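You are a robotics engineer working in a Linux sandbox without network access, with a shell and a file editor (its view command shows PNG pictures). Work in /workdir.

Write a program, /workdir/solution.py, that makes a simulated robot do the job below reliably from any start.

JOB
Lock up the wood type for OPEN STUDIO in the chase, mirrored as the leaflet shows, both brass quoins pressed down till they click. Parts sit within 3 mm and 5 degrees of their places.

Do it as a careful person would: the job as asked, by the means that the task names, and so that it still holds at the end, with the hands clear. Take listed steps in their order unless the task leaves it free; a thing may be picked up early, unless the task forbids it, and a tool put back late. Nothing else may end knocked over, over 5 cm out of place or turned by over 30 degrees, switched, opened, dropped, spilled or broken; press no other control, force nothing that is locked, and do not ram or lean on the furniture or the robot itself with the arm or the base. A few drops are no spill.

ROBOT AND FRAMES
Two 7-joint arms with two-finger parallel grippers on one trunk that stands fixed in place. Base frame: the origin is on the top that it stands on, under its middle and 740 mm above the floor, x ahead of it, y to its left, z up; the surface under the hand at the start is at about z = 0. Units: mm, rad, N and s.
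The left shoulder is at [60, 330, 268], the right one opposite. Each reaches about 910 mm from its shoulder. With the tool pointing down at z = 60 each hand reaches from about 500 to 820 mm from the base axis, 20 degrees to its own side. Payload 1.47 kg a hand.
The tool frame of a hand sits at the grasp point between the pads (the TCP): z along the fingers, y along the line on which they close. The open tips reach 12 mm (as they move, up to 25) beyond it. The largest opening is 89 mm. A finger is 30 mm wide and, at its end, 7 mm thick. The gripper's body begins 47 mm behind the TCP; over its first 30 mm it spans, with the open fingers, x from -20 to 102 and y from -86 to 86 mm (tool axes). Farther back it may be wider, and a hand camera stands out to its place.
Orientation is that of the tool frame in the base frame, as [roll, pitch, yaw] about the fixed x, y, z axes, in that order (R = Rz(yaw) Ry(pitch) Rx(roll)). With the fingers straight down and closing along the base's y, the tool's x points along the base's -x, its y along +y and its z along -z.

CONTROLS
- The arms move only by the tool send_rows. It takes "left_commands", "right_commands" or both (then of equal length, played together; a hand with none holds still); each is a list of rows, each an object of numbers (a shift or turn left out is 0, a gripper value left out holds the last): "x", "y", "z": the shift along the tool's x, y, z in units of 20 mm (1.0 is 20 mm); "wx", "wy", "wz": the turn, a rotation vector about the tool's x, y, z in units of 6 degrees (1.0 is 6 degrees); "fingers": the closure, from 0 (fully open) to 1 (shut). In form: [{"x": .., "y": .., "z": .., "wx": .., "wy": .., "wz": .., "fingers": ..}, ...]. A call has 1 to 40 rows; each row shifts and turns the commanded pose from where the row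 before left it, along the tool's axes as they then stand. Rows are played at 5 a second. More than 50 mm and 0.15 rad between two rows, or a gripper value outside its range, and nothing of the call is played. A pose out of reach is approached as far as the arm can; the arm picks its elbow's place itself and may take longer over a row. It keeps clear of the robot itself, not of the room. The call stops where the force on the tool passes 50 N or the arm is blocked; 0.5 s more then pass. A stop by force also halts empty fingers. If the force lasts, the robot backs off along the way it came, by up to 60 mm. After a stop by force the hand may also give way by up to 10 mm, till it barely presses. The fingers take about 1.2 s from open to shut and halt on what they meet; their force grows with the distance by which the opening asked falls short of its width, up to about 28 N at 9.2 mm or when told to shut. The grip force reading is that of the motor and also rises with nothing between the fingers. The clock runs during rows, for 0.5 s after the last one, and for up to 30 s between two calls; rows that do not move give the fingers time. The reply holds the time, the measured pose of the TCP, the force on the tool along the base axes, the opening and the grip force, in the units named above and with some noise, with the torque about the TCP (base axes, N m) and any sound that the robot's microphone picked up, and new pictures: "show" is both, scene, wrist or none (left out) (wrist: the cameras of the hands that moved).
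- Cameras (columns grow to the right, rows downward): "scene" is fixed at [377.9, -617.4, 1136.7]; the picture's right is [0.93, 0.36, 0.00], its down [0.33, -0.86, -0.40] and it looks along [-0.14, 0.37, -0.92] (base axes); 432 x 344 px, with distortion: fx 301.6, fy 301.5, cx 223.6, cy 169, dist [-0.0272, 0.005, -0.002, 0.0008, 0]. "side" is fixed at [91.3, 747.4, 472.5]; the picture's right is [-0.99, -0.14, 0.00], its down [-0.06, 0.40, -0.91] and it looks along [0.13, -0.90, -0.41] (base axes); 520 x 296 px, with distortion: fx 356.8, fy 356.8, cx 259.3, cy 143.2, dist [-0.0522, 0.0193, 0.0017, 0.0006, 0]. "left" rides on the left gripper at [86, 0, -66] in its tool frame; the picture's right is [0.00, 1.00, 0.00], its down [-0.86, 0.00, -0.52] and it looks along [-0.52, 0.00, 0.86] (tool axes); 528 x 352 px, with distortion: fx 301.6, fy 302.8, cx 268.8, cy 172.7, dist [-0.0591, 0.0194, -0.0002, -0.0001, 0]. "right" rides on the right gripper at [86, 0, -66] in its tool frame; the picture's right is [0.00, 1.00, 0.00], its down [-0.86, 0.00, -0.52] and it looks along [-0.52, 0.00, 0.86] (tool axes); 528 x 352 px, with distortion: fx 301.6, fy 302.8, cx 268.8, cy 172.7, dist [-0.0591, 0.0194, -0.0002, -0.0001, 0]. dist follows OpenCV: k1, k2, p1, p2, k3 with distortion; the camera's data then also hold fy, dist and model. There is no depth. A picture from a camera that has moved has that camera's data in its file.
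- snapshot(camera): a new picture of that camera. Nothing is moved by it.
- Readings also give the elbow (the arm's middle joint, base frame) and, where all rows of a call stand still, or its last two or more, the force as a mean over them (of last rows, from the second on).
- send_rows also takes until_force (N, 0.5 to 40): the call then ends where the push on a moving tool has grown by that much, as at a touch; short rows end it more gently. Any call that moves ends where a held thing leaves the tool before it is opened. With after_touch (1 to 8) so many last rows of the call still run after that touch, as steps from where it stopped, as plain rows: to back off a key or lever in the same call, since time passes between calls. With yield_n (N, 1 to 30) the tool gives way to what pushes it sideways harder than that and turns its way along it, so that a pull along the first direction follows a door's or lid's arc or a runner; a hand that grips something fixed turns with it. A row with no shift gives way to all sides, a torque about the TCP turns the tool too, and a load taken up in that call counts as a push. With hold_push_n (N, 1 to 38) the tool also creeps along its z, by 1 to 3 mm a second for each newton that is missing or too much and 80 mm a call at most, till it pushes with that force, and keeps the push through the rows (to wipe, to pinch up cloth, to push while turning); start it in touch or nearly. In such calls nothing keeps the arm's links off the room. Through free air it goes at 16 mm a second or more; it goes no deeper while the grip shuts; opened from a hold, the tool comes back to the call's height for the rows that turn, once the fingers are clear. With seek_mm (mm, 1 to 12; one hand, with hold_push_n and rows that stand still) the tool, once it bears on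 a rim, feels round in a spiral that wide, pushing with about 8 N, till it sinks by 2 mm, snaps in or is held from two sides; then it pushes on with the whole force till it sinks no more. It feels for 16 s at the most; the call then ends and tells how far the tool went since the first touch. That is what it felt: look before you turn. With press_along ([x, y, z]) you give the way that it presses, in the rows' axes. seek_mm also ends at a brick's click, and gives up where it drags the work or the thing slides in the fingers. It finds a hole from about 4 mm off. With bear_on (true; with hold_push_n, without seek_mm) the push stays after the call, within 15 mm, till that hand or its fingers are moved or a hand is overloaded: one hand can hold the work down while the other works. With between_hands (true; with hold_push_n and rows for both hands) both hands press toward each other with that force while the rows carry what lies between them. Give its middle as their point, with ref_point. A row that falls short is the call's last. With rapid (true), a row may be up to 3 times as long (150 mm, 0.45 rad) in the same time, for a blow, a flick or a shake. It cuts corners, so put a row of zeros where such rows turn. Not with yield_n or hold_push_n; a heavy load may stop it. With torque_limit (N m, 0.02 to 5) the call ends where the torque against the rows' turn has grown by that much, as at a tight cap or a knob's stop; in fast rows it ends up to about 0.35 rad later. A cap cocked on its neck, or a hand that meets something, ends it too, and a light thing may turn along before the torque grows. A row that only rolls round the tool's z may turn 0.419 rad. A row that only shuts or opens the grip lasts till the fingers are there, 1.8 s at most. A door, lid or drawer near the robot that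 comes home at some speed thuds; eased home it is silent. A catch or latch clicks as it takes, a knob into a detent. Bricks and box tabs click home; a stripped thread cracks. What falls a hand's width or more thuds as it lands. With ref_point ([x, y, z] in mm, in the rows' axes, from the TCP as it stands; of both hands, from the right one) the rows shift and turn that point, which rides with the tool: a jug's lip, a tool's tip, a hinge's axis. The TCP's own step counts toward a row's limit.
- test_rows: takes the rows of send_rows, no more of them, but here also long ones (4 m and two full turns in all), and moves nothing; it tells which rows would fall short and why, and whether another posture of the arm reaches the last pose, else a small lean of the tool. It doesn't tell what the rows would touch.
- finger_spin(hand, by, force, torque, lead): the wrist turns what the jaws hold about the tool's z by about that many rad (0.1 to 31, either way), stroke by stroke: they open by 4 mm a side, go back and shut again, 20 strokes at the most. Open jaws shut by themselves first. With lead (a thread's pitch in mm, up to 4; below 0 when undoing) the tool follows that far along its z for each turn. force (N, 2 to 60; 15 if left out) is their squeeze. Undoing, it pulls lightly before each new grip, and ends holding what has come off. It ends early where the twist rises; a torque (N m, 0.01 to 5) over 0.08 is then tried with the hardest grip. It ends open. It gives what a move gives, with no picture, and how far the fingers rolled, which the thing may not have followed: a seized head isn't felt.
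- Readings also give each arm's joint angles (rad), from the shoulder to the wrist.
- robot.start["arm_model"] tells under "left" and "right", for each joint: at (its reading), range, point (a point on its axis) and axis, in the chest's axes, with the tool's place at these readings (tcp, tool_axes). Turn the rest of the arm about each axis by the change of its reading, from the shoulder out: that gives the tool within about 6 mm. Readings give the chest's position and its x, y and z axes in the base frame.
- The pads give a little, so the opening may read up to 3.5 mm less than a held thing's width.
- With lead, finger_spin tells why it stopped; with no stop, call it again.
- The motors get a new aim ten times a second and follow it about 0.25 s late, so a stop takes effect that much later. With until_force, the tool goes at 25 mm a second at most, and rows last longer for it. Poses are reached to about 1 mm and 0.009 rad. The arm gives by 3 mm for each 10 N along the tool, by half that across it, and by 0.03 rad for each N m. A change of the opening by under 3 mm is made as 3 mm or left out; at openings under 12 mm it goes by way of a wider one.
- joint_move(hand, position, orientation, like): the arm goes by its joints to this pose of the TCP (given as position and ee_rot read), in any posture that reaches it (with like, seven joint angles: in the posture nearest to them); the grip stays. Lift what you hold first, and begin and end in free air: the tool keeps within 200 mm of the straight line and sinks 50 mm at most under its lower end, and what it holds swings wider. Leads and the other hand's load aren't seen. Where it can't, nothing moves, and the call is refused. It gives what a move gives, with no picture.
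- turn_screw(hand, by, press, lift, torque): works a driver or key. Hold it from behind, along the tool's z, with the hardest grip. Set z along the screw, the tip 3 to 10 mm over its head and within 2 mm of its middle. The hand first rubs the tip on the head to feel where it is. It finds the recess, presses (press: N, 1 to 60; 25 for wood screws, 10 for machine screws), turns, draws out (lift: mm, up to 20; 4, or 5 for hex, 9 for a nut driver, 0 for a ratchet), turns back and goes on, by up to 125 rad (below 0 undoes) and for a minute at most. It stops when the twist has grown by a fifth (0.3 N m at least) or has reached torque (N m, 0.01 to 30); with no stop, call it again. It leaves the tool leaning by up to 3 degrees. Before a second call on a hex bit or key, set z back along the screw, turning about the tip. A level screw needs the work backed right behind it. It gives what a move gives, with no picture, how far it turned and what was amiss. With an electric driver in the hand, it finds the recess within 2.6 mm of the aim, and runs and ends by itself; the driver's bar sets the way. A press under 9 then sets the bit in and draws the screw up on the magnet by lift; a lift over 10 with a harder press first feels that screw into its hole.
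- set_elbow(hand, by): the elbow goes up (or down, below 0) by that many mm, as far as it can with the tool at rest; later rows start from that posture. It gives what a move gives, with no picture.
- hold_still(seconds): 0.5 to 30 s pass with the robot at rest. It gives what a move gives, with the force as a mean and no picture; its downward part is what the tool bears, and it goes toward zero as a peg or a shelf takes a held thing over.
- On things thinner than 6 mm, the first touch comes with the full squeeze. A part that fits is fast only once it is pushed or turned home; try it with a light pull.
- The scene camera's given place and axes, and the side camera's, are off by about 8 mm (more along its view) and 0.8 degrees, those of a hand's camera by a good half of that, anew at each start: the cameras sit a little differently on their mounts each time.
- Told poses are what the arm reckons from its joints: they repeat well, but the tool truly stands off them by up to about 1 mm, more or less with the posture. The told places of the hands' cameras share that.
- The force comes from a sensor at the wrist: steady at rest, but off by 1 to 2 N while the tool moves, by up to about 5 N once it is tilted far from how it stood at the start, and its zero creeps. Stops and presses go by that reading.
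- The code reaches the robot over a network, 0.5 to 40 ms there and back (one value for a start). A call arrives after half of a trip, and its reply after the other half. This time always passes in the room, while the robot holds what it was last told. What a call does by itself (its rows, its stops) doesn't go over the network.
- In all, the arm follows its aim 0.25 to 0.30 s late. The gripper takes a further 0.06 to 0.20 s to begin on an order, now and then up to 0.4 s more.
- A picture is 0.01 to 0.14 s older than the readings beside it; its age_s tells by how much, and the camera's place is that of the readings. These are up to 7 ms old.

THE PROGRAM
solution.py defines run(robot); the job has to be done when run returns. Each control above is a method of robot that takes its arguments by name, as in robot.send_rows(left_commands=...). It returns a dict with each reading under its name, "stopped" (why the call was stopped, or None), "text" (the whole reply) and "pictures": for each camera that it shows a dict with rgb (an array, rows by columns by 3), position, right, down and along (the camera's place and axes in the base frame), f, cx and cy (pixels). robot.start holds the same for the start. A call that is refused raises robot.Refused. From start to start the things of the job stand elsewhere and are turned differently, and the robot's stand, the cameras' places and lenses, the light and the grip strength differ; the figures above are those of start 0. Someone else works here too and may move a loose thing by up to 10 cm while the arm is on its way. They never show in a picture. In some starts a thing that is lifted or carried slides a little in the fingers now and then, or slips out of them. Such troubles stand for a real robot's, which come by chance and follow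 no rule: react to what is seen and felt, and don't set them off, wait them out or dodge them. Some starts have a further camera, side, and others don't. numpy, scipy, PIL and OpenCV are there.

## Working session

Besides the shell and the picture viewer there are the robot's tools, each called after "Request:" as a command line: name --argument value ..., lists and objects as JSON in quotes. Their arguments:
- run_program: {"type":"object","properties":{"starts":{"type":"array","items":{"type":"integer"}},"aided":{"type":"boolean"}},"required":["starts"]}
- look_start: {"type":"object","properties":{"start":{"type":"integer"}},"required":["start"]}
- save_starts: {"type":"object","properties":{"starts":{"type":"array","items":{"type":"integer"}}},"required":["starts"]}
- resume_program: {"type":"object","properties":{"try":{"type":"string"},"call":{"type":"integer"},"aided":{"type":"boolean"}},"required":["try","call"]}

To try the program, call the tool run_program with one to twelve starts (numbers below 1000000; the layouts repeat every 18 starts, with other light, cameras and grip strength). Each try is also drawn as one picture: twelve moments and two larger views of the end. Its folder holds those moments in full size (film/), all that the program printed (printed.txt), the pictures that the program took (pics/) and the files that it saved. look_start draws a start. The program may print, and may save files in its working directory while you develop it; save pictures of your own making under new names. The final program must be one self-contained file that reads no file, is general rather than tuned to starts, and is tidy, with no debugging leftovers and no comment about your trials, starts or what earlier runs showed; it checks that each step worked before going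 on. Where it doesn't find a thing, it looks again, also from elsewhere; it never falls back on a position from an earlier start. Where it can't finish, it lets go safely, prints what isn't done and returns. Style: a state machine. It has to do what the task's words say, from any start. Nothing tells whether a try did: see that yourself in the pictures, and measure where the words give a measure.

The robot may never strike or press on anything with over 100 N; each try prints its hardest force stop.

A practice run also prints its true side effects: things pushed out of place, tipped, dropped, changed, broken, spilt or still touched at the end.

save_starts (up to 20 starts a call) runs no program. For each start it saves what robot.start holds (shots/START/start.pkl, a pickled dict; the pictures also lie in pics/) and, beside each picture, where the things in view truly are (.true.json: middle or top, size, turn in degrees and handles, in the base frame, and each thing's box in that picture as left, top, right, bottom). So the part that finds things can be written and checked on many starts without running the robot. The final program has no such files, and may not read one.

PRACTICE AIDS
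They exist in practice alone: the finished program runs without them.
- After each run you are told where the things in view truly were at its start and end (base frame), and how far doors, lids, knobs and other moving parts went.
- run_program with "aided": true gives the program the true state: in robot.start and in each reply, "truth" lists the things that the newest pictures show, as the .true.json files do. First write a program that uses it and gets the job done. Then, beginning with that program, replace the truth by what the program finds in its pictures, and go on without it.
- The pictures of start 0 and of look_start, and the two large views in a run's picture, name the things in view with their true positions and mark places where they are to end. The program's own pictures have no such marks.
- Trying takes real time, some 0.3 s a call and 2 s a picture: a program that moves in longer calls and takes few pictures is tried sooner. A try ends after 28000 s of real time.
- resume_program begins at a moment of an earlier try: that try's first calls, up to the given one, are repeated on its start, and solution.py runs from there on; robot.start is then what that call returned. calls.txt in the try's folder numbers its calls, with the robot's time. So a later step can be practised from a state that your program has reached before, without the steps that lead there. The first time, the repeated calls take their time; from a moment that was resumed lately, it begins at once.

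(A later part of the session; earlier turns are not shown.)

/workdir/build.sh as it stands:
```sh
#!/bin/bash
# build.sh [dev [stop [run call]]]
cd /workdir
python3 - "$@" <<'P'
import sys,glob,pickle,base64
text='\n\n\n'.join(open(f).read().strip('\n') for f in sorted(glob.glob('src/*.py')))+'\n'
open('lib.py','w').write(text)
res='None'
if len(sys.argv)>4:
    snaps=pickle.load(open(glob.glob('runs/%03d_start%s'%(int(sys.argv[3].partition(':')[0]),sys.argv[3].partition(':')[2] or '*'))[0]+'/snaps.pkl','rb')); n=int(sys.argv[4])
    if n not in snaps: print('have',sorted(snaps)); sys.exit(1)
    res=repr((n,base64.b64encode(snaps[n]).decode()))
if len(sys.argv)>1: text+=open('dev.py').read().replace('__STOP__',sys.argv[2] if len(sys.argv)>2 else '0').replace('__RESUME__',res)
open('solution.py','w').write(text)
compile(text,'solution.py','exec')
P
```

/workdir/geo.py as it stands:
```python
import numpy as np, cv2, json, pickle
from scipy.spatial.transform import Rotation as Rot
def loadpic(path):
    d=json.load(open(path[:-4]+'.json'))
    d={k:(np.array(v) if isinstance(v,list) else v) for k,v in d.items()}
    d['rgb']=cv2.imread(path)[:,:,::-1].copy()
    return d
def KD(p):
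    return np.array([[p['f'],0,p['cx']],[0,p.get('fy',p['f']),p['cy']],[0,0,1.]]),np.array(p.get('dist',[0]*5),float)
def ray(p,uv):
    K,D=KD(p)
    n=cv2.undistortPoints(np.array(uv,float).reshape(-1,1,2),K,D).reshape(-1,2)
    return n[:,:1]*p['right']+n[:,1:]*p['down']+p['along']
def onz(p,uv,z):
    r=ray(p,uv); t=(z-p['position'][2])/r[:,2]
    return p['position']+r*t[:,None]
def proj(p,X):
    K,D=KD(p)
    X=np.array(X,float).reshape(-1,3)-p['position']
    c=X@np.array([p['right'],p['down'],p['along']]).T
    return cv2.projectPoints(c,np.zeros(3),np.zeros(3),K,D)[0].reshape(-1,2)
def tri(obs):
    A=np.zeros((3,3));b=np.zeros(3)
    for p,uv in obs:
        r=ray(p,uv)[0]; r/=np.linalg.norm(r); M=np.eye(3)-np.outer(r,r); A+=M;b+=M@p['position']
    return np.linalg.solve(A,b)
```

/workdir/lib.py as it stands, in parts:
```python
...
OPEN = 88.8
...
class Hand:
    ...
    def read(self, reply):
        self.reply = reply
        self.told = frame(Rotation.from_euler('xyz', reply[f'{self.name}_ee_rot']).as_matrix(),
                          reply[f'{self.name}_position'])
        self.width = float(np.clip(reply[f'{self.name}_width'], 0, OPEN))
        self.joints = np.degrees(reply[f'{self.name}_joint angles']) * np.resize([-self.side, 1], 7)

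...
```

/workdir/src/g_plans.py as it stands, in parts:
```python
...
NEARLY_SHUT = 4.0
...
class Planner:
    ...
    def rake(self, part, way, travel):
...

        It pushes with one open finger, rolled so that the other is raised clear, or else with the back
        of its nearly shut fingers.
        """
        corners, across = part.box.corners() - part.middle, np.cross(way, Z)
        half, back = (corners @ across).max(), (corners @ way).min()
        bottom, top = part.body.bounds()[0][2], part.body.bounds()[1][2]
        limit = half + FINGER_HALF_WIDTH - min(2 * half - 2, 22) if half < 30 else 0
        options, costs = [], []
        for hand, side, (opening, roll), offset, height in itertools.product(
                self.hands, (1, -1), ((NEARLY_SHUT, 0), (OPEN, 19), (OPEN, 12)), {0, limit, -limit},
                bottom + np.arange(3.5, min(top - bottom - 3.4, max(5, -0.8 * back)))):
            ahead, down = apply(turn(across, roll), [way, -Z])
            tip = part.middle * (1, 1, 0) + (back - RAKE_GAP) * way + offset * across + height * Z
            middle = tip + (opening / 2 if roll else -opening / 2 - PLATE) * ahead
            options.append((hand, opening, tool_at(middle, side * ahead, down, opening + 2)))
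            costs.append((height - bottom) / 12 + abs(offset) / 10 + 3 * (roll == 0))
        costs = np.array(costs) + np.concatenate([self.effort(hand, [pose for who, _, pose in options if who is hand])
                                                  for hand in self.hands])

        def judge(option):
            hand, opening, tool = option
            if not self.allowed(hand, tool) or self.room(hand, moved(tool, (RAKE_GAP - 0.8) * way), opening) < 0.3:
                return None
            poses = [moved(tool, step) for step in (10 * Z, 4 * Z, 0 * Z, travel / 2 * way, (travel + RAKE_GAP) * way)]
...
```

```bash
cd /workdir && cat src/h_job.py; cat dev.py; cat dry.py
```

```text
# ------------------------------------------------------------------------------------ the job

class State(Enum):
    LOCATE, CALIBRATE, CHOOSE, SEARCH, APPROACH, PICK, SET_ASIDE, HAND_OVER, SET_IN, PUSH_HOME, \
        INSERT, PRESS, INSPECT, RECOVER, GIVE_UP, FINISH, DONE = range(17)


SNUG, TOLERANCE, TURN_TOLERANCE = 1.3, 3.0, 5.0
TRIES_PER_PART, PUSHES_PER_PART, SEARCH_LOOKS, MOST_TROUBLES = 14, 5, 45, 60


class Job:
    """The state machine: each state is the method of its name and returns the next state."""

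    def __init__(self, robot):
        self.robot = robot
        self.hands = [Hand(robot, 'left'), Hand(robot, 'right')]
        self.bench = Bench(self.hands)
        self.planner = Planner(self.bench, self.hands)
        self.hand = self.hands[0]       # the one at work
        self.slot = self.part = self.grasp = None
        self.calibrated = False
        self.looks = self.troubles = 0
        self.visited = []

    def run(self):
        state = State.LOCATE
        while state is not State.DONE:
            try:
                state = getattr(self, state.name.lower())()
            except (Trouble, self.robot.Refused) as trouble:
                print(f'{state.name}: {trouble}')
                self.troubles += 1
                if state in (State.GIVE_UP, State.FINISH):
                    state = State(state.value + 1)
                else:
                    state = State.RECOVER if self.troubles < MOST_TROUBLES else State.GIVE_UP

    # -------------------------------------------------------------------------------- moving about

    def rise(self, hand):
        """Lifts the hand and its load straight up out of whatever it is among."""
        points = hand_points(round(hand.width), False)
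        if hand.load:
            points = np.r_[points, hand.load.box.corners()]
        lack = TRAVEL_FLOOR + 12 - apply(hand.target, points)[:, 2].min()
        if lack > 3:
            first = moved(hand.target, min(lack, 8) * Z)
            if not hand.follow(line(hand.target, first, 4) + line(first, moved(hand.target, lack * Z), 15)):
                raise Trouble(f'the {hand.name} hand could not rise: {hand.reply["stopped"]}')

    def travel(self, hand, goal, then=None, opening=OPEN, **options):
        """Takes the hand through free air to the goal, if it can go on from there to the pose `then`."""
        self.rise(hand)
        hand.lift_elbow()
        path = self.planner.route(hand, goal)
        if path is None or not hand.would_reach(path + ([] if then is None else line(goal, then, ROW_SHIFT))):
            self.planner.barred.append((hand, goal if then is None else then))
            raise Trouble(f'the {hand.name} hand finds no way to {np.round(goal[:3, 3])}')
        rest = max('show' in options, int(abs(opening - hand.width) / 14) - len(path) if hand.load is None else 0)
        if not hand.follow(path + [goal] * rest, None if hand.load else opening, **options):
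            raise Trouble(f'the {hand.name} hand stopped on its way: {hand.reply["stopped"] or "out of reach"}')

    def park(self, hand):
        if not hand.parked:
            bearing = 68 * hand.side
            spot = hand.shoulder * (1, 1, 0) + 400 * direction(bearing) + 200 * Z
            wind = np.clip(hand.joints[6], -120, 120)
            self.travel(hand, shift(*spot) @ pointing(bearing + 180 - wind))
            hand.straighten()
            hand.parked = True

    def use(self, hand):
        """Makes this hand the one at work, with the other out of its way."""
        self.park(self.planner.other(hand))
        self.hand = hand
        return hand

    def look(self, hand, pose):
        self.travel(self.use(hand), pose, show='wrist')
        return self.see(hand)

    def see(self, hand, focus=None):
        """Takes a picture and learns from it what it can."""
        view = hand.picture()
        if self.calibrated:
            if hand.load:
                self.measure_load(hand, view)
                view.screens.append(Box(hand.pose @ hand.load.pose, hand.load.box.half + 1))
            self.bench.align(hand, view)
            self.bench.observe(view, focus)
        return view

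    def measure_load(self, hand, view):
        """Finds how the held part sits between the fingers."""
        fit = match_held(view, hand.pose, hand.load, [part.body for part in self.bench.parts()])
        if fit.score < UNLIKE:
            raise Trouble(f'the {fit.kind.name} cannot be made out in the {hand.name} hand')
        hand.load = fit

    def holds(self, hand):
        return hand.load is not None and abs(hand.width + 1.5 - hand.load.kind.extent(hand.load.pose)[1]) < 5

    def let_go(self, hand, wider):
        """Opens the jaws and returns the part where it was left."""
        load, hand.load = hand.load, None
        hand.grip(min(OPEN, load.kind.extent(load.pose)[1] + wider))
        return Part(load.kind, hand.pose @ load.pose, SURE, 1.0)

    # -------------------------------------------------------------------------------- states

    def locate(self):
        """Finds the chase and the leaflet, from other places if the first pictures don't show them."""
        bench, pictures = self.bench, self.robot.start['pictures']
        views = [hand.view_of(pictures[hand.name]) for hand in self.hands]
        fixed = [View(picture) for name, picture in pictures.items() if name in ('scene', 'side')]
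        elsewhere = [(hand, shift(x, hand.side * y, 340) @ pointing(-hand.side * yaw))
                     for x, y, yaw in ((360, 150, -15), (380, 420, 45), (300, 0, 0)) for hand in self.hands]
        while True:
            bench.chase = find_chase(views + fixed)
            bench.leaflet = None if bench.chase is None else find_leaflet(views, bench.chase)
            if bench.leaflet is not None:
                return State.CALIBRATE
            if not elsewhere:
                return State.GIVE_UP
            for hand in self.hands:
                hand.move(moved(hand.target, max(0, 340 - hand.target[2, 3]) * Z))
            views.append(self.look(*elsewhere.pop(0)))
            fixed = [View(self.robot.snapshot(camera='scene')['pictures']['scene'])]

    def calibrate(self):
        """Learns where each hand's camera truly sits by looking at the chase from several sides."""
        bench, views = self.bench, []
        middle = apply(bench.chase, CHASE_MIDDLE)
        far, near = sorted(self.hands, key=lambda hand: -np.linalg.norm(hand.shoulder - middle))
        self.park(near)
        for hand in far, near:
            self.use(hand).straighten()
            shots, result = [], None
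            while result is None:
                plan = self.planner.viewpoint(middle, (170, 140), [hand], [tool for _, tool in shots])
                if plan is None or len(shots) > 7:
                    raise Trouble(f'the {hand.name} camera does not make out the chase')
                shots.append((self.look(*plan), hand.told))
                result = calibrate(shots, bench.chase) if len(shots) > 3 else None
            hand.mount, chase = result
            if hand is far:
                bench.chase = chase
            hand.offset = apply(bench.chase, CHASE_MIDDLE) - apply(chase, CHASE_MIDDLE)
            for view, tool in shots:
                view.pose = moved(tool, hand.offset) @ hand.mount
                views.append(view)
        views_at_start = [Hand(self.robot, hand.name).view_of(self.robot.start['pictures'][hand.name]) for hand in self.hands]
        for hand, view in zip(self.hands, views_at_start):
            view.pose = view.pose @ inverse(CAMERA) @ hand.mount
        bench.leaflet = fit_pose(views + views_at_start, SHEET_EDGES, bench.leaflet, FLAT, (8, 5, 3, 2))[0]
        for view in views_at_start + views:
            bench.observe(view)
        self.calibrated = True
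        return State.CHOOSE

    def choose(self):
        """Takes up the first step of the leaflet that is not yet done."""
        for slot in self.bench.slots:
            self.slot = slot
            if slot.part is None:
                found = [part for part in self.bench.loose if part.kind is slot.kind]
                if not found:
                    return State.SEARCH
                self.part = min(found, key=lambda part: distance(part.pose, self.hand.pose))
                slot.tries, self.looks = slot.tries + 1, 0
                return State.APPROACH if slot.tries <= TRIES_PER_PART else State.GIVE_UP
            if slot.is_quoin and not slot.locked:
                slot.tries += 1
                return State.PRESS if slot.tries <= TRIES_PER_PART else State.GIVE_UP
            if not slot.is_quoin and self.way_home(slot) is not None:
                return State.PUSH_HOME
        return State.INSPECT

    def search(self):
        """Takes one more look for a part: at what was not made out, at table not yet seen, at doubtful parts."""
        bench = self.bench
        self.looks += 1
        if self.looks > SEARCH_LOOKS:
            return State.GIVE_UP
        survey = self.planner.survey_view()
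        leads = [lead for lead in bench.leads if all(np.linalg.norm(lead - old) > 30 for old in self.visited)]
        doubtful = [part for part in bench.loose if part.grain > 0.9]
        if survey and self.looks % 3 or survey and not leads:
            hand, pose, cells = survey
            bench.curiosity[cells] *= 0.2
            self.look(hand, pose)
        elif leads or doubtful:
            if leads:
                point = min(leads, key=lambda lead: np.linalg.norm(lead - self.hand.pose[:3, 3]))
                self.visited.append(point)
            else:
                part = min(doubtful, key=lambda part: part.score)
                point, part.grain = part.middle, 0.9
            plan = self.planner.viewpoint(point, (140, 200))
            if plan:
                self.look(*plan)
        else:
            bench.seen[:], bench.curiosity[:], self.visited = False, 1, []
            bench.fallen.add(self.slot.kind)
        return State.CHOOSE

    def approach(self):
        """Hovers over the part and looks whether it still lies as it was last seen."""
        part = self.part
        grasp = self.grasp = self.planner.grasp(self.slot, part)
        if grasp is None:
            plan = self.planner.viewpoint(part.middle, (140, 200))
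            if plan:
                self.look(*plan)
            raise Trouble(f'no way to take the {part.kind.name}')
        before, tool = part.pose, part.pose @ grasp.pose
        hand = self.use(grasp.hand)
        self.travel(hand, moved(tool, LOOK_HEIGHT * Z), tool, show='wrist')
        self.see(hand, focus=part)
        if part not in self.bench.loose or part.kind is not self.slot.kind:
            return State.CHOOSE
        part.pose = part.kind.nearest_alike(part.pose, before)
        if distance(part.pose, before) > 10 or angle_between(part.pose, before) > 10 \
                or self.planner.judge_grasp(grasp, part) is None:
            return State.CHOOSE
        return State.PICK

    def pick(self):
        hand, part, grasp = self.hand, self.part, self.grasp
        tool = part.pose @ grasp.pose
        above = moved(tool, max(25.0, part.box.bounds()[1][2] - part.box.bounds()[0][2]) * Z)
        if not hand.follow(line(hand.target, above, 20) + [above] * 2, grasp.opening) or hand.feel(tool, 6, slow=0):
            part.grain = 2.0
            raise Trouble(f'the fingers met something above the {part.kind.name}')
        hand.grip(0)
        hand.load = Part(part.kind, inverse(grasp.pose))
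        if not self.holds(hand):
            hand.load, part.grain = None, 2.0
            hand.grip(grasp.opening)
            raise Trouble(f'the jaws did not close on the {part.kind.name}')
        self.bench.loose.remove(part)
        self.rise(hand)
        if grasp.to_hand_over:
            return State.HAND_OVER
        if grasp.rest is not None:
            return State.SET_ASIDE
        return State.INSERT if self.slot.is_quoin else State.SET_IN

    def set_aside(self):
        """Leaves the held part on a free patch of table, turned over if the grasp was chosen for that."""
        hand, planner = self.hand, self.planner
        kind, present = hand.load.kind, levelled(hand.pose @ hand.load.pose)
        wanted = [] if self.grasp.rest is None else [[self.grasp.rest]]
        for slot, rests in itertools.product((self.slot, None), wanted + [[present], kind.rests]):
            goal = planner.spot(hand, hand.load, rests, hand.pose, slot)
            if goal is not None:
                break
        else:
            raise Trouble(f'no room to put the {kind.name} down')
        tool = goal @ inverse(hand.load.pose)
        self.travel(hand, moved(tool, (TRAVEL_FLOOR + 14) * Z), tool, show='wrist')
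        self.see(hand)
        tool = goal @ inverse(hand.load.pose)
        if planner.room(hand, tool, hand.width) < -1.5 or \
                clearance(kind.box.placed(goal).surface(6), self.bench.obstacles()[1:]) < 8:
            raise Trouble(f'the {kind.name} cannot go down there')
        hand.move(moved(tool, 26 * Z), 15)
        if hand.feel(moved(tool, -1.5 * Z), 3.5) and hand.pose[2, 3] > tool[2, 3] + 4:
            self.planner.barred.append((hand, tool))
            raise Trouble(f'the {kind.name} met something on its way down')
        part = self.let_go(hand, 14)
        part.pose = shift(*part.middle[:2], goal[2, 3]) @ frame(goal[:3, :3])
        self.bench.loose.append(part)
        self.bench.fallen.add(kind)
        self.rise(hand)
        return State.CHOOSE

    def hand_over(self):
        """Stands the reglet on edge by passing it to the other hand, each hand leaning half of the way."""
        giver, planner = self.hand, self.planner
        taker = planner.other(giver)
        plan = planner.meeting(giver, self.slot)
        if plan is None:
            raise Trouble('the hands find no place to meet')
        pose, grasp = plan
        give = pose @ inverse(giver.load.pose)
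        self.travel(giver, give, show='wrist')
        self.see(giver)
        pose = giver.pose @ giver.load.pose
        try:
            self.travel(taker, pose @ grasp.pose @ shift(z=-60), pose @ grasp.pose, show='wrist')
        except Trouble:
            planner.barred.append((giver, give))
            raise
        fit = match([taker.picture()], REGLET, pose, np.array([3, 3, 3, 0.02, 0.02, 0.02]), (6, 4, 3, 2, 1.5, 1),
                    planner.body_of(giver, giver.pose, giver.width + 2))
        giver.read(taker.reply)
        if fit.score < UNLIKE or not self.holds(giver):
            raise Trouble('the reglet is not where the other hand should hold it')
        tool = fit.pose @ grasp.pose
        taker.move(tool @ shift(z=-25), 8, opening=grasp.width + 24)
        if taker.feel(tool, 6, slow=0):
            raise Trouble('the hands touched as they met')
        taker.grip(0)
        taker.load = Part(REGLET, inverse(grasp.pose))
        if not self.holds(taker):
            taker.load = None
< truncated lines 309-413 >
...    if depth < WALL_HEIGHT - 3:
                slot.part = self.let_go(hand, RELEASE)
                self.rise(hand)
                return State.PRESS
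            hand.move(moved(hand.target, (21 - depth) * Z), 5)
        raise Trouble(f'the {slot.kind.name} does not go between its lugs')

    def grasp_goal(self):
        """Of the two ways round that the held part fits its slot, the easier one for the arm."""
        hand, place = self.hand, self.bench.place_of(self.slot)
        options = [place @ same for same in self.slot.kind.alike]
        return options[int(np.argmin(self.planner.effort(hand, [pose @ inverse(hand.load.pose) for pose in options])))]

    def press(self):
        """Presses the quoin down with the shut fingertips till it clicks."""
        hand, slot, bench = self.hand, self.slot, self.bench
        place, toward = bench.place_of(slot), bench.outward(slot.toward)
        tools = [tool_at(place[:3, 3] + slot.kind.size[2] / 2 * Z, side * toward, -Z, 2) for side in (1, -1)]
        tool = tools[int(np.argmin(self.planner.effort(hand, tools)))]
        if distance(hand.target, tool) > 45:
            self.travel(hand, moved(tool, 25 * Z), tool)
        hand.grip(0)
        hand.move(moved(tool, 16 * Z), 6)
        hand.feel(moved(tool, -14 * Z), 36, slow=30, step=0.8)
        print('press', hand.pose[2, 3] - tool[2, 3], {k: v for k, v in hand.reply.items() if k not in ('truth', 'pictures')})
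        slot.locked = 'click' in hand.reply['text']
        slot.part.pose = slot.kind.nearest_alike(place, slot.part.pose)
        hand.move(moved(tool, 30 * Z), 10)
        self.travel(hand, moved(tool, LOOK_HEIGHT * Z), show='wrist')
        bench.check_forme(self.see(hand), slot)
        return State.CHOOSE

    def inspect(self):
        plan = self.planner.viewpoint(apply(self.bench.chase, CHASE_MIDDLE), (150, 190))
        self.bench.check_forme(self.look(*plan))
        return State.FINISH

    def recover(self):
        """Gets the hands clear after a mishap and takes note of a part that has left them."""
        for hand in self.hands:
            hand.follow([hand.target])
            if hand.load and not self.holds(hand):
                part = Part(hand.load.kind, hand.pose @ hand.load.pose)
                hand.load = None
                self.bench.fallen.add(part.kind)
                self.bench.lose(part)
        holder = next((hand for hand in self.hands if hand.load), None)
        for hand in self.hands:
            if holder and hand is not holder and not hand.parked:
                hand.move(hand.target @ shift(z=-50), 20)
            self.rise(hand)
        if not self.calibrated:
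            return State.LOCATE if self.bench.leaflet is None else State.CALIBRATE
        if holder:
            self.use(holder)
            self.slot.tries += 1
            self.grasp.rest = None
            return State.SET_ASIDE
        return State.CHOOSE

    def give_up(self):
        for hand in self.hands:
            if hand.load:
                self.use(hand)
                self.set_aside()
        return State.FINISH

    def finish(self):
        for slot in self.bench.slots:
            if slot.part is None:
                print(f'not done: the {slot.kind.name} is not in the chase')
                continue
            offset, angle = self.bench.error(slot)
            if np.linalg.norm(offset) > TOLERANCE or angle > TURN_TOLERANCE:
                print(f'not done: the {slot.kind.name} is {np.linalg.norm(offset):.1f} mm and {angle:.0f} degrees off')
            if slot.is_quoin and not slot.locked:
                print(f'not done: the {slot.kind.name} has not clicked')
        self.park(self.hand)
        return State.DONE


def run(robot):
    Job(robot).run()


# ================================================================== development hooks
import pickle, time, traceback, copy
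np.set_printoptions(precision=1, suppress=True, linewidth=200)
STOP_AFTER = __STOP__
MOST_TROUBLES = 12
def true_kind(name):
    if name.startswith('letter'): return BLOCKS[name.split()[1].upper()]
    return {'star block':BLOCKS['star'],'thin reglet':REGLET,'long spacing bar':LONG_BAR,'short spacing bar':SHORT_BAR,'short quoin':SHORT_QUOIN,'long quoin':LONG_QUOIN}.get(name)
class Spy:
    def __init__(s, robot):
        s.r, s.start, s.Refused, s.n, s.clock, s.pics = robot, robot.start, robot.Refused, 0, 0, 0
    def __getattr__(s, name):
        def call(**kw):
            s.n += 1
            out = getattr(s.r, name)(**kw)
            s.clock = out.get('clock', s.clock); s.pics += len(out.get('pictures') or {})
            if name == 'test_rows':
                if 'fall short' in out['text']: print(f'    #{s.n} test:', out['text'][:260])
                return out
            odd = {k: v for k, v in out.items() if k not in s.start and k not in ('truth', 'taken') and 'mean force' not in k and 'joints allow' not in k and 'stopped in' not in k and 'stops so far' not in k}
            h = next((k[:-9] for k in kw if k.endswith('_commands')), kw.get('hand'))
            if out.get('stopped') or odd or name in ('joint_move', 'set_elbow'):
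                print(f'    #{s.n} {name} {h} t={s.clock:.1f} at {out.get(f"{h}_position")} F {out.get(f"{h}_contact_force")} w {out.get(f"{h}_width")}', (out.get('stopped') or '').replace('the force on the tool changed by as much as was asked','TOUCH').split('; the commanded')[0][:200], odd or '', np.degrees(out[f'{h}_joint angles']).round() if name != 'send_rows' else '')
            return out
        return call
def _wrap_state(name):
    f = getattr(Job, name)
    def g(self):
        t = time.process_time()
        print(f'#{self.robot.n} t={self.robot.clock:.0f} {name.upper()} {self.slot.kind.name if self.slot else ""} [{self.hand.name}]') if name != 'choose' else None
        if name == 'choose' and STOP_AFTER and self.bench.slots[STOP_AFTER - 1].part and self.way_home(self.bench.slots[STOP_AFTER - 1]) is None: return State.DONE
        if name == 'choose': snap(self)
        out = f(self)
        if name == 'calibrate':
            print('  chase', apply(self.bench.chase, CHASE_MIDDLE), round(heading(self.bench.chase[:2, 1]), 2), 'leaflet', self.bench.leaflet[:2, 3], round(heading(self.bench.leaflet[:2, 0]), 1))
            for h in self.hands: print('  mount', (inverse(CAMERA) @ h.mount)[:3, 3], np.degrees(rotation_between(CAMERA, h.mount)), 'offset', h.offset)
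        if name in ('calibrate', 'search'):
            print('  loose', ' '.join(f'{p.kind.name}({p.middle[0]:.0f},{p.middle[1]:.0f}):{p.score:.2f}' for p in self.bench.loose), 'leads', [np.int32(l[:2]).tolist() for l in self.bench.leads])
        if name == 'approach' and self.grasp:
            p, g_ = self.part, self.grasp
            print(f'  {p.kind.name} at {p.middle} up {p.pose[2,:3]} score {p.score:.2f} {g_.hand.name} w{g_.width} o{g_.opening} lean {np.degrees(np.arccos(-(p.pose@g_.pose)[2,2])):.0f} rest {g_.rest is not None} q {g_.hand.joints.round()} -> {out.name}')
        if name in ('push_home', 'press', 'inspect'):
            print('  forme', ' '.join(f'{s.kind.name}({e[0]:.1f},{e[1]:.1f},{a:.1f}|{s.part.score:.2f})' for s in self.bench.slots[:None] if s.part and (name == 'inspect' or s in self.bench.slots[max(0, self.bench.slots.index(self.slot) - 2):]) for e, a in [self.bench.error(s)]), 'off', self.hand.offset)
        if time.process_time() - t > 6: print(f'  cpu {time.process_time() - t:.1f}')
        return out
    setattr(Job, name, g)
for _s in State:
    if _s is not State.DONE: _wrap_state(_s.name.lower())
_measure = Job.measure_load
def _m(self, hand, view):
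    before = hand.load.pose
    _measure(self, hand, view)
    LOG[-1]['measured'] = hand.load.pose
    print(f'  in hand {hand.load.kind.name} moved {(hand.load.pose - before)[:3, 3]} turned {np.degrees(Rotation.from_matrix(hand.load.pose[:3,:3] @ before[:3,:3].T).as_rotvec())} score {hand.load.score:.2f} w {hand.width}')
Job.measure_load = _m
LOG = []
_picture = Hand.picture
def _p(self):
    view = _picture(self)
    b = JOB.bench
    LOG.append(dict(n=self.robot.n, hand=self.name, pose=view.pose, tool=self.pose, width=self.width, load=self.load and (self.load.kind.name, self.load.pose), chase=b.chase, leaflet=b.leaflet,
                    loose=[(p.kind.name, p.pose, p.score, p.grain) for p in b.loose], slots=[s.part and (s.part.pose, s.part.score, s.part.grain) for s in b.slots], fallen=[k.name for k in b.fallen], seen=b.seen.copy(), joints=self.joints, truth=self.reply.get('truth')))
    return view
Hand.picture = _p
import builtins
_OUT = []
def print(*a, **k):
    _OUT.append(' '.join(map(str, a)))
_follow = Hand.follow
TRACE = []
def _f(self, path, opening=None, **o):
    a = self.told
    ok = _follow(self, path, opening, **o)
    TRACE.append((self.robot.n, self.name, len(path), opening, o, a, moved(path[-1], -self.offset), self.told, ok, self.reply[f'{self.name}_contact_force'], self.width, self.reply['text'] if ('sound' in self.reply['text'] or 'click' in self.reply['text'] or 'thud' in self.reply['text'] or not ok) else ''))
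    return ok
Hand.follow = _f
import io, base64
class _P(pickle.Pickler):
    def persistent_id(s, o): return ('kind', o.name) if isinstance(o, Kind) else ('robot',) if isinstance(o, Spy) else None
class _U(pickle.Unpickler):
    def persistent_load(s, i): return {k.name: k for k in KINDS}[i[1]] if i[0] == 'kind' else s.spy
    def find_class(s, m, n): return globals()[n] if n in ('Job', 'Hand', 'Bench', 'Planner', 'Part', 'Slot', 'Box', 'Column', 'Grasp') else super().find_class(m, n)
SNAPS = {}
RESUME = __RESUME__
def snap(job):
    import sys, types
    m = sys.modules.setdefault(Job.__module__, types.ModuleType(Job.__module__))
    for c in (Job, Hand, Bench, Planner, Part, Slot, Box, Column, Grasp): setattr(m, c.__name__, c)
    keep = [h.reply for h in job.hands]
    for h in job.hands: h.reply = {k: v for k, v in h.reply.items() if k not in ('pictures', 'truth')}
    f = io.BytesIO(); _P(f).dump(job); SNAPS[job.robot.n] = f.getvalue()
    for h, r in zip(job.hands, keep): h.reply = r
def run(robot):
    global JOB
    t = time.time(); spy = Spy(robot)
    if RESUME:
        u = _U(io.BytesIO(base64.b64decode(RESUME[1]))); u.spy = spy; JOB = u.load(); spy.n = RESUME[0]; JOB.troubles = 0
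        Job.locate = lambda self: State.CHOOSE
    else: JOB = Job(spy)
    try: JOB.run()
    except Exception: print(traceback.format_exc())
    pickle.dump(LOG, open('log.pkl', 'wb')); pickle.dump(TRACE, open('trace.pkl', 'wb')); pickle.dump(SNAPS, open('snaps.pkl', 'wb'))
    open('out.txt', 'w').write('\n'.join(_OUT) + '\n')
    for l in [l for l in _OUT if l[:1] not in '# '][:14]: builtins.print(l[:160])
    builtins.print(f'END calls {spy.n} pics {spy.pics} clock {spy.clock:.0f} wall {time.time() - t:.0f} cpu {time.process_time():.0f} troubles {JOB.troubles}')
"""kinematic dry run of the planner over the layouts"""
from off import *
from devtruth import *
import devtruth, time, json, os
devtruth.__dict__.update({k:v for k,v in lib.__dict__.items() if k.isupper()})
def parkpose(h): return shift(*(h.shoulder*(1,1,0)+400*direction(68*h.side)+200*Z))@pointing(68*h.side+180)
def put(h,p): h.told=h.aim=p; h.joints=solve_arm(h.shoulder,p)[0][0]
def layout(n):
    j=Job(Fake(n)); b=j.bench; st=j.robot.start
    cache=f'v/lay{n}.pkl'
    if not os.path.exists(cache):
        views=[h.view_of(st['pictures'][h.name]) for h in j.hands]; fixed=[View(p) for k,p in st['pictures'].items() if k in('scene','side')]
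        c=find_chase(views+fixed); pickle.dump((c,find_leaflet(views,c)),open(cache,'wb'))
    b.chase,b.leaflet=pickle.load(open(cache,'rb')); b.seen[:]=True
    seen={}
    for f in glob.glob(f'shots/{n}/pics/*.true.json'):
        t=json.load(open(f)); t=t if isinstance(t,list) else t.get('things',t)
        for x in t: seen[(x['name'],tuple(x['centre']))]=x
    for x in seen.values():
        k=devtruth.true_kind(x['name'])
        if k is None: continue
        lie=turn(Z,x['yaw']) if k.glyph else turn(Z,x['yaw']-90)@(turn(Y,90) if k.stuff!='dark' else np.eye(4))
        b.loose.append(Part(k,shift(*x['centre'][:2],k.extent(lie)[2]/2)@lie,.9,.5))
    for h in j.hands: put(h,parkpose(h)); h.parked=True; h.width=OPEN
    return j
def go(j,h,goal,what):
    o=j.planner.other(h); put(o,parkpose(o)); o.parked=True
    z=TRAVEL_FLOOR+12-apply(h.target,hand_points(round(h.width),False))[:,2].min()-(12 if h.load else 0)*-1
    if z>0: put(h,moved(h.target,z*Z))
    r=j.planner.route(h,goal); put(h,goal); h.parked=False
    return '' if r else f' NOROUTE({what})'
def dry(n):
    j=layout(n); b=j.bench; pl=j.planner; out=[]
    for slot in b.slots:
        parts=[p for p in b.loose if p.kind is slot.kind]
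        if not parts: out.append(f'{slot.kind.name}:-'); slot.part=Part(slot.kind,b.place_of(slot)); continue
        part=parts[0]; txt=''
        for k in range(4):
            g=pl.grasp(slot,part)
            if g is None: txt+=f' NOGRASP{np.int32(part.middle[:2])}'; break
            h=g.hand; tool=part.pose@g.pose; txt+=h.name[0]+go(j,h,moved(tool,100*Z),'hover')
            put(h,moved(tool,60*Z)); h.width=g.width; h.load=Part(part.kind,inverse(g.pose)); b.loose.remove(part)
            if g.rest is not None:
                p=pl.spot(h,h.load,[g.rest],h.pose,slot)
                if p is None: txt+=' NOSPOT'; break
                txt+='a'+go(j,h,moved(p@g.pose,60*Z),'aside'); part=Part(part.kind,p); b.loose.append(part); h.load=None; h.width=OPEN; continue
            if g.to_hand_over:
                m=pl.meeting(h,slot)
                if m is None: txt+=' NOMEET'; break
                txt+='m'+go(j,h,m[0]@g.pose,'give'); t=m[1].hand
                txt+='' if pl.route(t,m[0]@m[1].pose@shift(z=-60)) else ' NOROUTE(take)'
                h.load=None; h.width=OPEN; h=t; put(h,m[0]@m[1].pose); h.load=Part(REGLET,inverse(m[1].pose)); h.width=12
            if slot.is_quoin: txt+=go(j,h,moved(slot.kind.nearest_alike(b.place_of(slot),b.place_of(slot))@inverse(h.load.pose),38*Z),'ins')[:0]; break
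            p=pl.set_down(h,slot)
            if p is None: txt+=' NOSETDOWN'; break
            txt+=go(j,h,moved(p@inverse(h.load.pose),38*Z),'in'); h.load=None; h.width=OPEN
            off=(p-b.place_of(slot))[:3,3]@b.chase[:3,:3]
            slot.part=Part(slot.kind,moved(b.place_of(slot),b.outward(slot.toward*(off@slot.toward))))
            r=pl.rake(slot.part,b.outward(slot.toward),-off@slot.toward)
            txt+=' NORAKE' if r is None else '/'+r[0].name[0].upper()+('' if r[1]==OPEN else 's')+go(j,r[0],moved(r[2],40*Z),'rake')
            break
        for h in j.hands: h.load=None; h.width=OPEN
        if part in b.loose: b.loose.remove(part)
        slot.part=Part(slot.kind,b.place_of(slot)); out.append(f'{slot.kind.name}:{txt}')
    print(n,np.int32(apply(b.chase,CHASE_MIDDLE)[:2]),' '.join(out),flush=True)
if __name__=='__main__':
    for n in map(int,sys.argv[1:]): dry(n)
```

```bash
cd /workdir && sed -n 305,418p src/h_job.py; ls; ls runs; cat off.py tr.py show.py
```

```text
        taker.grip(0)
        taker.load = Part(REGLET, inverse(grasp.pose))
        if not self.holds(taker):
            taker.load = None
            taker.grip(grasp.width + 24)
            raise Trouble('the reglet was not taken over')
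        self.let_go(giver, 24)
        self.hand, self.grasp = taker, grasp
        giver.move(giver.target @ shift(z=-70), 20)
        self.use(taker)
        return State.SET_IN

    def set_in(self):
        """Lets the held part go near its slot, slid up against its neighbour."""
        hand, slot, bench = self.hand, self.slot, self.bench
        goal = self.planner.set_down(hand, slot)
        if goal is not None:
            tool = goal @ inverse(hand.load.pose)
            self.travel(hand, moved(tool, (bench.place_of(slot)[2, 3] + 38 - goal[2, 3]) * Z), tool, show='wrist')
            bench.check_forme(self.see(hand))
            goal = self.planner.set_down(hand, slot)
        if goal is None:
            print(f'the {slot.kind.name} cannot go in as it is held')
            return State.SET_ASIDE
        tool = goal @ inverse(hand.load.pose)
        if distance(tool, hand.pose) > 55:
            return State.SET_IN
        hand.move(moved(tool, (bench.place_of(slot)[2, 3] + 27 - goal[2, 3]) * Z), 10)
        if hand.feel(tool, 5, slow=3, step=1) and (hand.pose[2, 3] > tool[2, 3] + 2.5 or not self.holds(hand)):
            raise Trouble(f'the {slot.kind.name} met something on its way down')
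        along = bench.outward(slot.along)
        if slot.kind.stuff == 'wood':
            way = (bench.place_of(slot) - goal)[:3, 3] @ along + 4.0
            hand.feel(moved(hand.target, way * along), 2.5, slow=way, step=0.5)
        slot.part, slot.pushes = self.let_go(hand, RELEASE), 0
        if slot.kind.stuff == 'wood':
            hand.follow([moved(hand.target, -2.5 * along)] * 2)
        height = bench.place_of(slot)[2, 3]
        slot.part.pose = shift(*slot.part.middle[:2], height) @ frame(goal[:3, :3])
        return State.PUSH_HOME

    def way_home(self, slot):
        """The direction in which the slot's part has yet to be pushed and how far, or None."""
        offset, angle = self.bench.error(slot)
        if slot.pushes >= PUSHES_PER_PART:
            return None
        for way in (slot.along, slot.toward) if slot.kind.stuff == 'dark' else (slot.toward, slot.along):
            if -offset @ way > SNUG + 0.3 * slot.pushes:
                return self.bench.outward(way), -offset @ way
        if angle > 2.5:
            return self.bench.outward(slot.toward), max(0.0, -offset @ slot.toward)
        return None

    def push_home(self):
        """Pushes the part with one fingertip till it bears on its neighbour, and looks how it stands."""
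        slot, bench = self.slot, self.bench
        plan = self.way_home(slot)
        if plan is None:
            return State.CHOOSE
        way, travel = plan
        slot.pushes += 1
        pushed = slot.part
        for later in bench.slots[bench.slots.index(slot) + 1:]:
            if later.part and later.part.box.gap(pushed.middle - way * (abs(way @ pushed.kind.extent(pushed.pose)) / 2 + 6)) < 1:
                pushed = later.part
        plan = self.planner.rake(pushed, way, travel)
        if plan is None:
            raise Trouble(f'no room to push the {slot.kind.name} home')
        hand, opening, tool = plan
        top = TRAVEL_FLOOR + 12 - apply(tool, hand_points(round(opening), False))[:, 2].min()
        self.travel(self.use(hand), moved(tool, top * Z), tool, opening)
        hand.move(moved(tool, (top - 11) * Z), 6)
        if hand.feel(tool, 5, slow=0):
            raise Trouble(f'the finger met something behind the {slot.kind.name}')
        begin = hand.pose[:3, 3]
        play = 0 if opening == OPEN else opening
        hand.feel(moved(tool, (RAKE_GAP + travel + play + 5) * way), 4, slow=8 + play, step=0.6)
        gone = (hand.pose[:3, 3] - begin) @ way
        pushed.pose = moved(pushed.pose, np.clip(gone - RAKE_GAP - play, 0, travel) * way)
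        clear = moved(hand.target, -min(4.5 + play, gone) * way)
        lifted = moved(clear, 25 * Z)
        end = moved(lifted, 75 * Z + (slot.part.middle - lifted[:3, 3]) * (1, 1, 0))
        hand.follow([clear, clear] + line(clear, lifted, 13))
        hand.follow(line(lifted, end, 25) + [end] * 3, OPEN, show='wrist')
        bench.check_forme(self.see(hand), slot)
        return State.CHOOSE

    def insert(self):
        """Lowers the quoin between its lugs, trying a little to either side where it catches."""
        hand, slot, bench = self.hand, self.slot, self.bench
        place = slot.kind.nearest_alike(bench.place_of(slot), self.grasp_goal())
        tool = place @ inverse(hand.load.pose)
        self.travel(hand, moved(tool, 38 * Z), moved(tool, 5 * Z), show='wrist')
        bench.check_forme(self.see(hand))
        tool = place @ inverse(hand.load.pose)
        tips = apply(tool, hand_points(round(hand.width), True))[:, 2].min() - STONE_HEIGHT
        lift = max(1.0, LONG_BAR.size[2] + 1.5 - tips)
        if lift > 10 or tool[2, 2] > -0.97:
            print(f'the {slot.kind.name} cannot go in as it is held')
            return State.SET_ASIDE
        for along, toward in (0, 0), (0.7, 0), (-0.7, 0), (1.4, 0), (-1.4, 0), (0, -1.2), (0, 1.2), (2.1, 0), (-2.1, 0):
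            there = moved(tool, bench.outward(along * slot.along + toward * slot.toward))
            hand.move(moved(there, 21 * Z), 8)
            hand.feel(moved(there, lift * Z), 4, slow=21, step=0.8)
            if not self.holds(hand):
                raise Trouble(f'the {slot.kind.name} left the fingers')
            depth = hand.pose[2, 3] - tool[2, 3]
            print('quoin', along, toward, depth, lift, hand.reply['text'])
            if depth < WALL_HEIGHT - 3:
                slot.part = self.let_go(hand, RELEASE)
                self.rise(hand)
                return State.PRESS
            hand.move(moved(hand.target, (21 - depth) * Z), 5)
        raise Trouble(f'the {slot.kind.name} does not go between its lugs')
build.sh
dev.py
devtruth.py
dry.py
e1.py
e2.py
e3.py
e4.py
explib.py
geo.py
kin0.py
lib.py
mont.py
off.py
pics
rect.py
runs
shots
show.py
solution.py
src
start0
t1.py
t10.py
t11.py
t12.py
t13.py
t14.py
t15.py
t2.py
t3.py
t4.py
t5.py
t6.py
t7.py
t8.py
t9.py
tab.py
tr.py
v
002_start3
003_start0
004_start0
005_start0
006_start0
007_start0
008_start0
009_start0
010_start0
011_start0
011_start1
011_start2
012_start1
013_start1
"""offline: rebuild a Job from a log entry"""
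from show import *
import lib
np.set_printoptions(precision=1, suppress=True, linewidth=200)
class Fake:
    def __init__(s, n): s.start = pickle.load(open(f'shots/{n % 18}/start.pkl', 'rb'))
    class Refused(Exception): pass
def job_at(run, i):
    d, log, pics = load(run)
    if isinstance(i, str): i = next(k for k, e in enumerate(log) if e['n'] >= int(i[1:]))
    e = log[i]; j = Job(Fake(int(d.split('start')[1]))); b = j.bench
    b.chase, b.leaflet = e['chase'], e['leaflet']; b.seen[:] = e.get('seen', True)
    b.loose = [Part(KN[n], p, s, g) for n, p, s, g in e['loose']]
    b.fallen = {KN[n] for n in e['fallen']}
    for s, x in zip(b.slots, e['slots']): s.part = x and Part(s.kind, *x)
    for h in j.hands:
        if h.name == e['hand']:
            h.told = h.aim = e['tool']; h.width = e['width']; j.hand = h
            h.load = e['load'] and Part(KN[e['load'][0]], e.get('measured', e['load'][1]))
        else:
            h.told = h.aim = shift(*(h.shoulder * (1, 1, 0) + 400 * direction(68 * h.side) + 200 * Z)) @ pointing(68 * h.side + 180); h.parked = True
        h.joints = solve_arm(h.shoulder, h.told)[0][0]
    j.calibrated = True
    return j, e, view_of(e, pics[i])
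import sys,pickle,glob,numpy as np
np.set_printoptions(precision=1,suppress=True,linewidth=220)
r,_,st=sys.argv[1].partition(':'); d=glob.glob(f'runs/{int(r):03d}_start{st or "*"}')[0]
for n,h,k,op,o,a,goal,told,ok,F,w,text in pickle.load(open(d+'/trace.pkl','rb')):
    if int(sys.argv[2])<=n<=int(sys.argv[3]): print(n,h,k,op,o,'from',a[:3,3],'goal',goal[:3,3],'err',(told-goal)[:3,3],ok,F,w,text[-700:].replace('\n',' | ') if len(sys.argv)>4 else '')
"""show.py run idx... : overlays; idx = index in log (negative ok) or '#n' call number"""
import sys, glob, pickle, json, numpy as np, cv2
from lib import *
from geo import loadpic
from mont import mont
def load(run):
    r, _, st = str(run).partition(':')
    d = glob.glob(f'runs/{int(r):03d}_start{st or "*"}')[0]
    log = pickle.load(open(d + '/log.pkl', 'rb'))
    pics = sorted((f for f in glob.glob(d + '/pics/*.png') if not f.split('/')[-1].startswith('000') and ('left' in f.split('/')[-1] or 'right' in f.split('/')[-1])), key=lambda f: int(f.split('/')[-1].split('_')[0]))
    return d, log, pics
KN = {k.name: k for k in KINDS}
def picture(f):
    j = json.load(open(f[:-4] + '.json')); j['rgb'] = cv2.imread(f)[..., ::-1].copy(); return j
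def view_of(e, f):
    return View(picture(f), e['pose'])
def draw(img, v, kind, pose, col, s):
    e, o = v.visible_edges(kind.edges.placed(pose).only(kind.unhidden(pose, v.eye)))
    for p in v.project(e.point): cv2.circle(img, tuple(np.int32((p + .5) * s - .5)), 1, col, -1)
def overlay(e, f, after=None, s=2, plain=False):
    v = view_of(e, f); img = cv2.resize(picture(f)['rgb'], None, fx=s, fy=s, interpolation=cv2.INTER_CUBIC)
    if plain: return img
    a = after or e
    for n, p, sc, g in a['loose']: draw(img, v, KN[n], p, (0, 255, 0), s)
    for sl, x in zip(forme(), a['slots']):
        if x: draw(img, v, sl.kind, x[0], (0, 255, 255), s)
    if a['load']: draw(img, v, KN[a['load'][0]], e['tool'] @ a['load'][1], (255, 0, 255), s)
    return img
if __name__ == '__main__':
    d, log, pics = load(sys.argv[1]); args = sys.argv[2:]; plain = 'plain' in args; args = [a for a in args if a != 'plain']
    if not args:
        print(len(log), len(pics)); print(' '.join(f"{i}:#{e['n']}" for i, e in enumerate(log))); sys.exit()
    ims, labels = [], []
    for a in args:
        i = next(k for k, e in enumerate(log) if e['n'] >= int(a[1:])) if a[0] == 'n' else int(a)
        f = log[i].get('file') or pics[i]
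        ims.append(np.ascontiguousarray(overlay(log[i], f, log[i].get('after'), plain=plain)[..., ::-1])); labels.append(f"{i} #{log[i]['n']} {f.split('/')[-1]}")
    mont(ims, 'v/show.png', 2 if len(ims) > 1 else 1, 1 if len(ims) < 3 else 0.75, labels)
```

View /workdir/start0/pics/000_left.png

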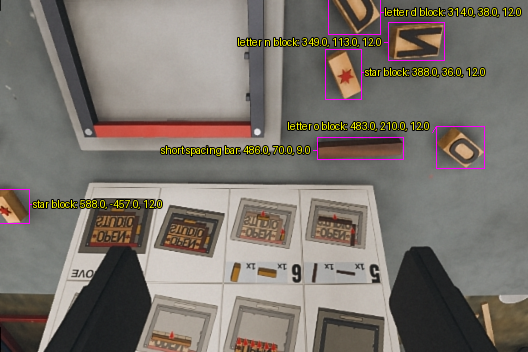

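View /workdir/start0/pics/000_scene.png

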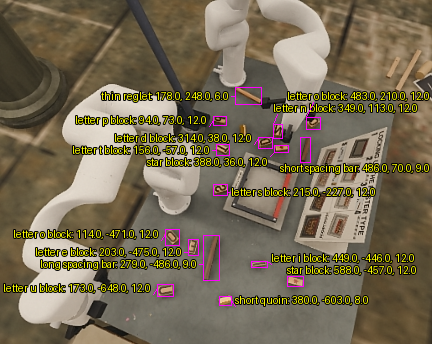

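```bash
cd /workdir && python3 - <<'E'
import re
p='src/g_plans.py'; s=open(p).read()
s=s.replace("""        options, costs = [], []
        for hand, side, (opening, roll), offset, height in itertools.product(
                self.hands, (1, -1), ((NEARLY_SHUT, 0), (OPEN, 19), (OPEN, 12)), {0, limit, -limit},
                bottom + np.arange(3.5, min(top - bottom - 3.4, max(5, -0.8 * back)))):
""","""        steady = max(5, -0.8 * back)    # pushed higher than this, it may tip if it has room to
        highest = min(top - bottom - 3.4, steady if travel > -0.8 * back else np.inf)
        options, costs = [], []
        for hand, side, (opening, roll), offset, height in itertools.product(
                self.hands, (1, -1), ((NEARLY_SHUT, 0), (OPEN, 19), (OPEN, 12)), {0, limit, -limit},
                bottom + np.arange(3.5, highest)):
""")
s=s.replace("costs.append((height - bottom) / 12 + abs(offset) / 10 + 3 * (roll == 0))","costs.append((height - bottom) / 12 + 2 * (height - bottom > steady) + abs(offset) / 10 + 3 * (roll == 0))")
open(p,'w').write(s)
E
./build.sh dev 0 && OMP_NUM_THREADS=1 python3 dry.py 0 1 2 3 4 5
```

```text
0 [ 364 -170] star:l/L O:rar/Rs P:rar/Rs E:rar/L N:l/L star:r/Rs reglet:rm/L S:lal/L T:lal/L U:r/Rs D:r/Rs I:r/Rs O:l/L long bar:r/L short bar:l/L long quoin:- short quoin:rar
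1 [367 -69] star:r/Rs O:r/Rs P:l/L E:rar/Rs N:l/L star:r/Rs reglet:lm/L S:l/L T:l/L U:l/Ls D:r/Rs I:r/Rs O:l/Ls long bar:r/L short bar:l/L long quoin:- short quoin:larar
2 [320  77] star:lal/Ls O:l/Ls P:r/Rs E:rar/R N:r/R star:l/Ls reglet:lm/R S:rar/Rs T:l/Ls U:l/Ls D:lal/Ls I:l/Ls O: NOGRASP[ 40 213] long bar:l/R short bar:l/R long quoin:- short quoin:rar
3 [ 371 -166] star:r/Rs O:rar/Rs P:rar/Rs E:r/Rs N:r/Rs star:r/Rs reglet:rm/L S:r/Rs T:rar/Rs U:r/Rs D:l/L I:l/L O:r/Rs long bar:r/L short bar:l/L long quoin:- short quoin:rar
4 [371  29] star:r/Rs O:r/Rs P:l/Ls E:l/Ls N:lal/Ls star:r/R reglet:lm/R S:l/Ls T:l/Ls U:l/Ls D:l/Ls I:r/Rs O:l/Ls long bar: NOGRASP[ 102 -148] short bar:l/R long quoin:- short quoin:rar
5 [373 129] star:lal/Ls O:l/Ls P:l/Ls E:l/Ls N:l/Ls star:r/R reglet:lm/R S:r/Rs T:r/Rs U:r/R D:l/Ls I:r/R O:lal/Ls long bar:l/R short bar:r/R long quoin:- short quoin:rar
```

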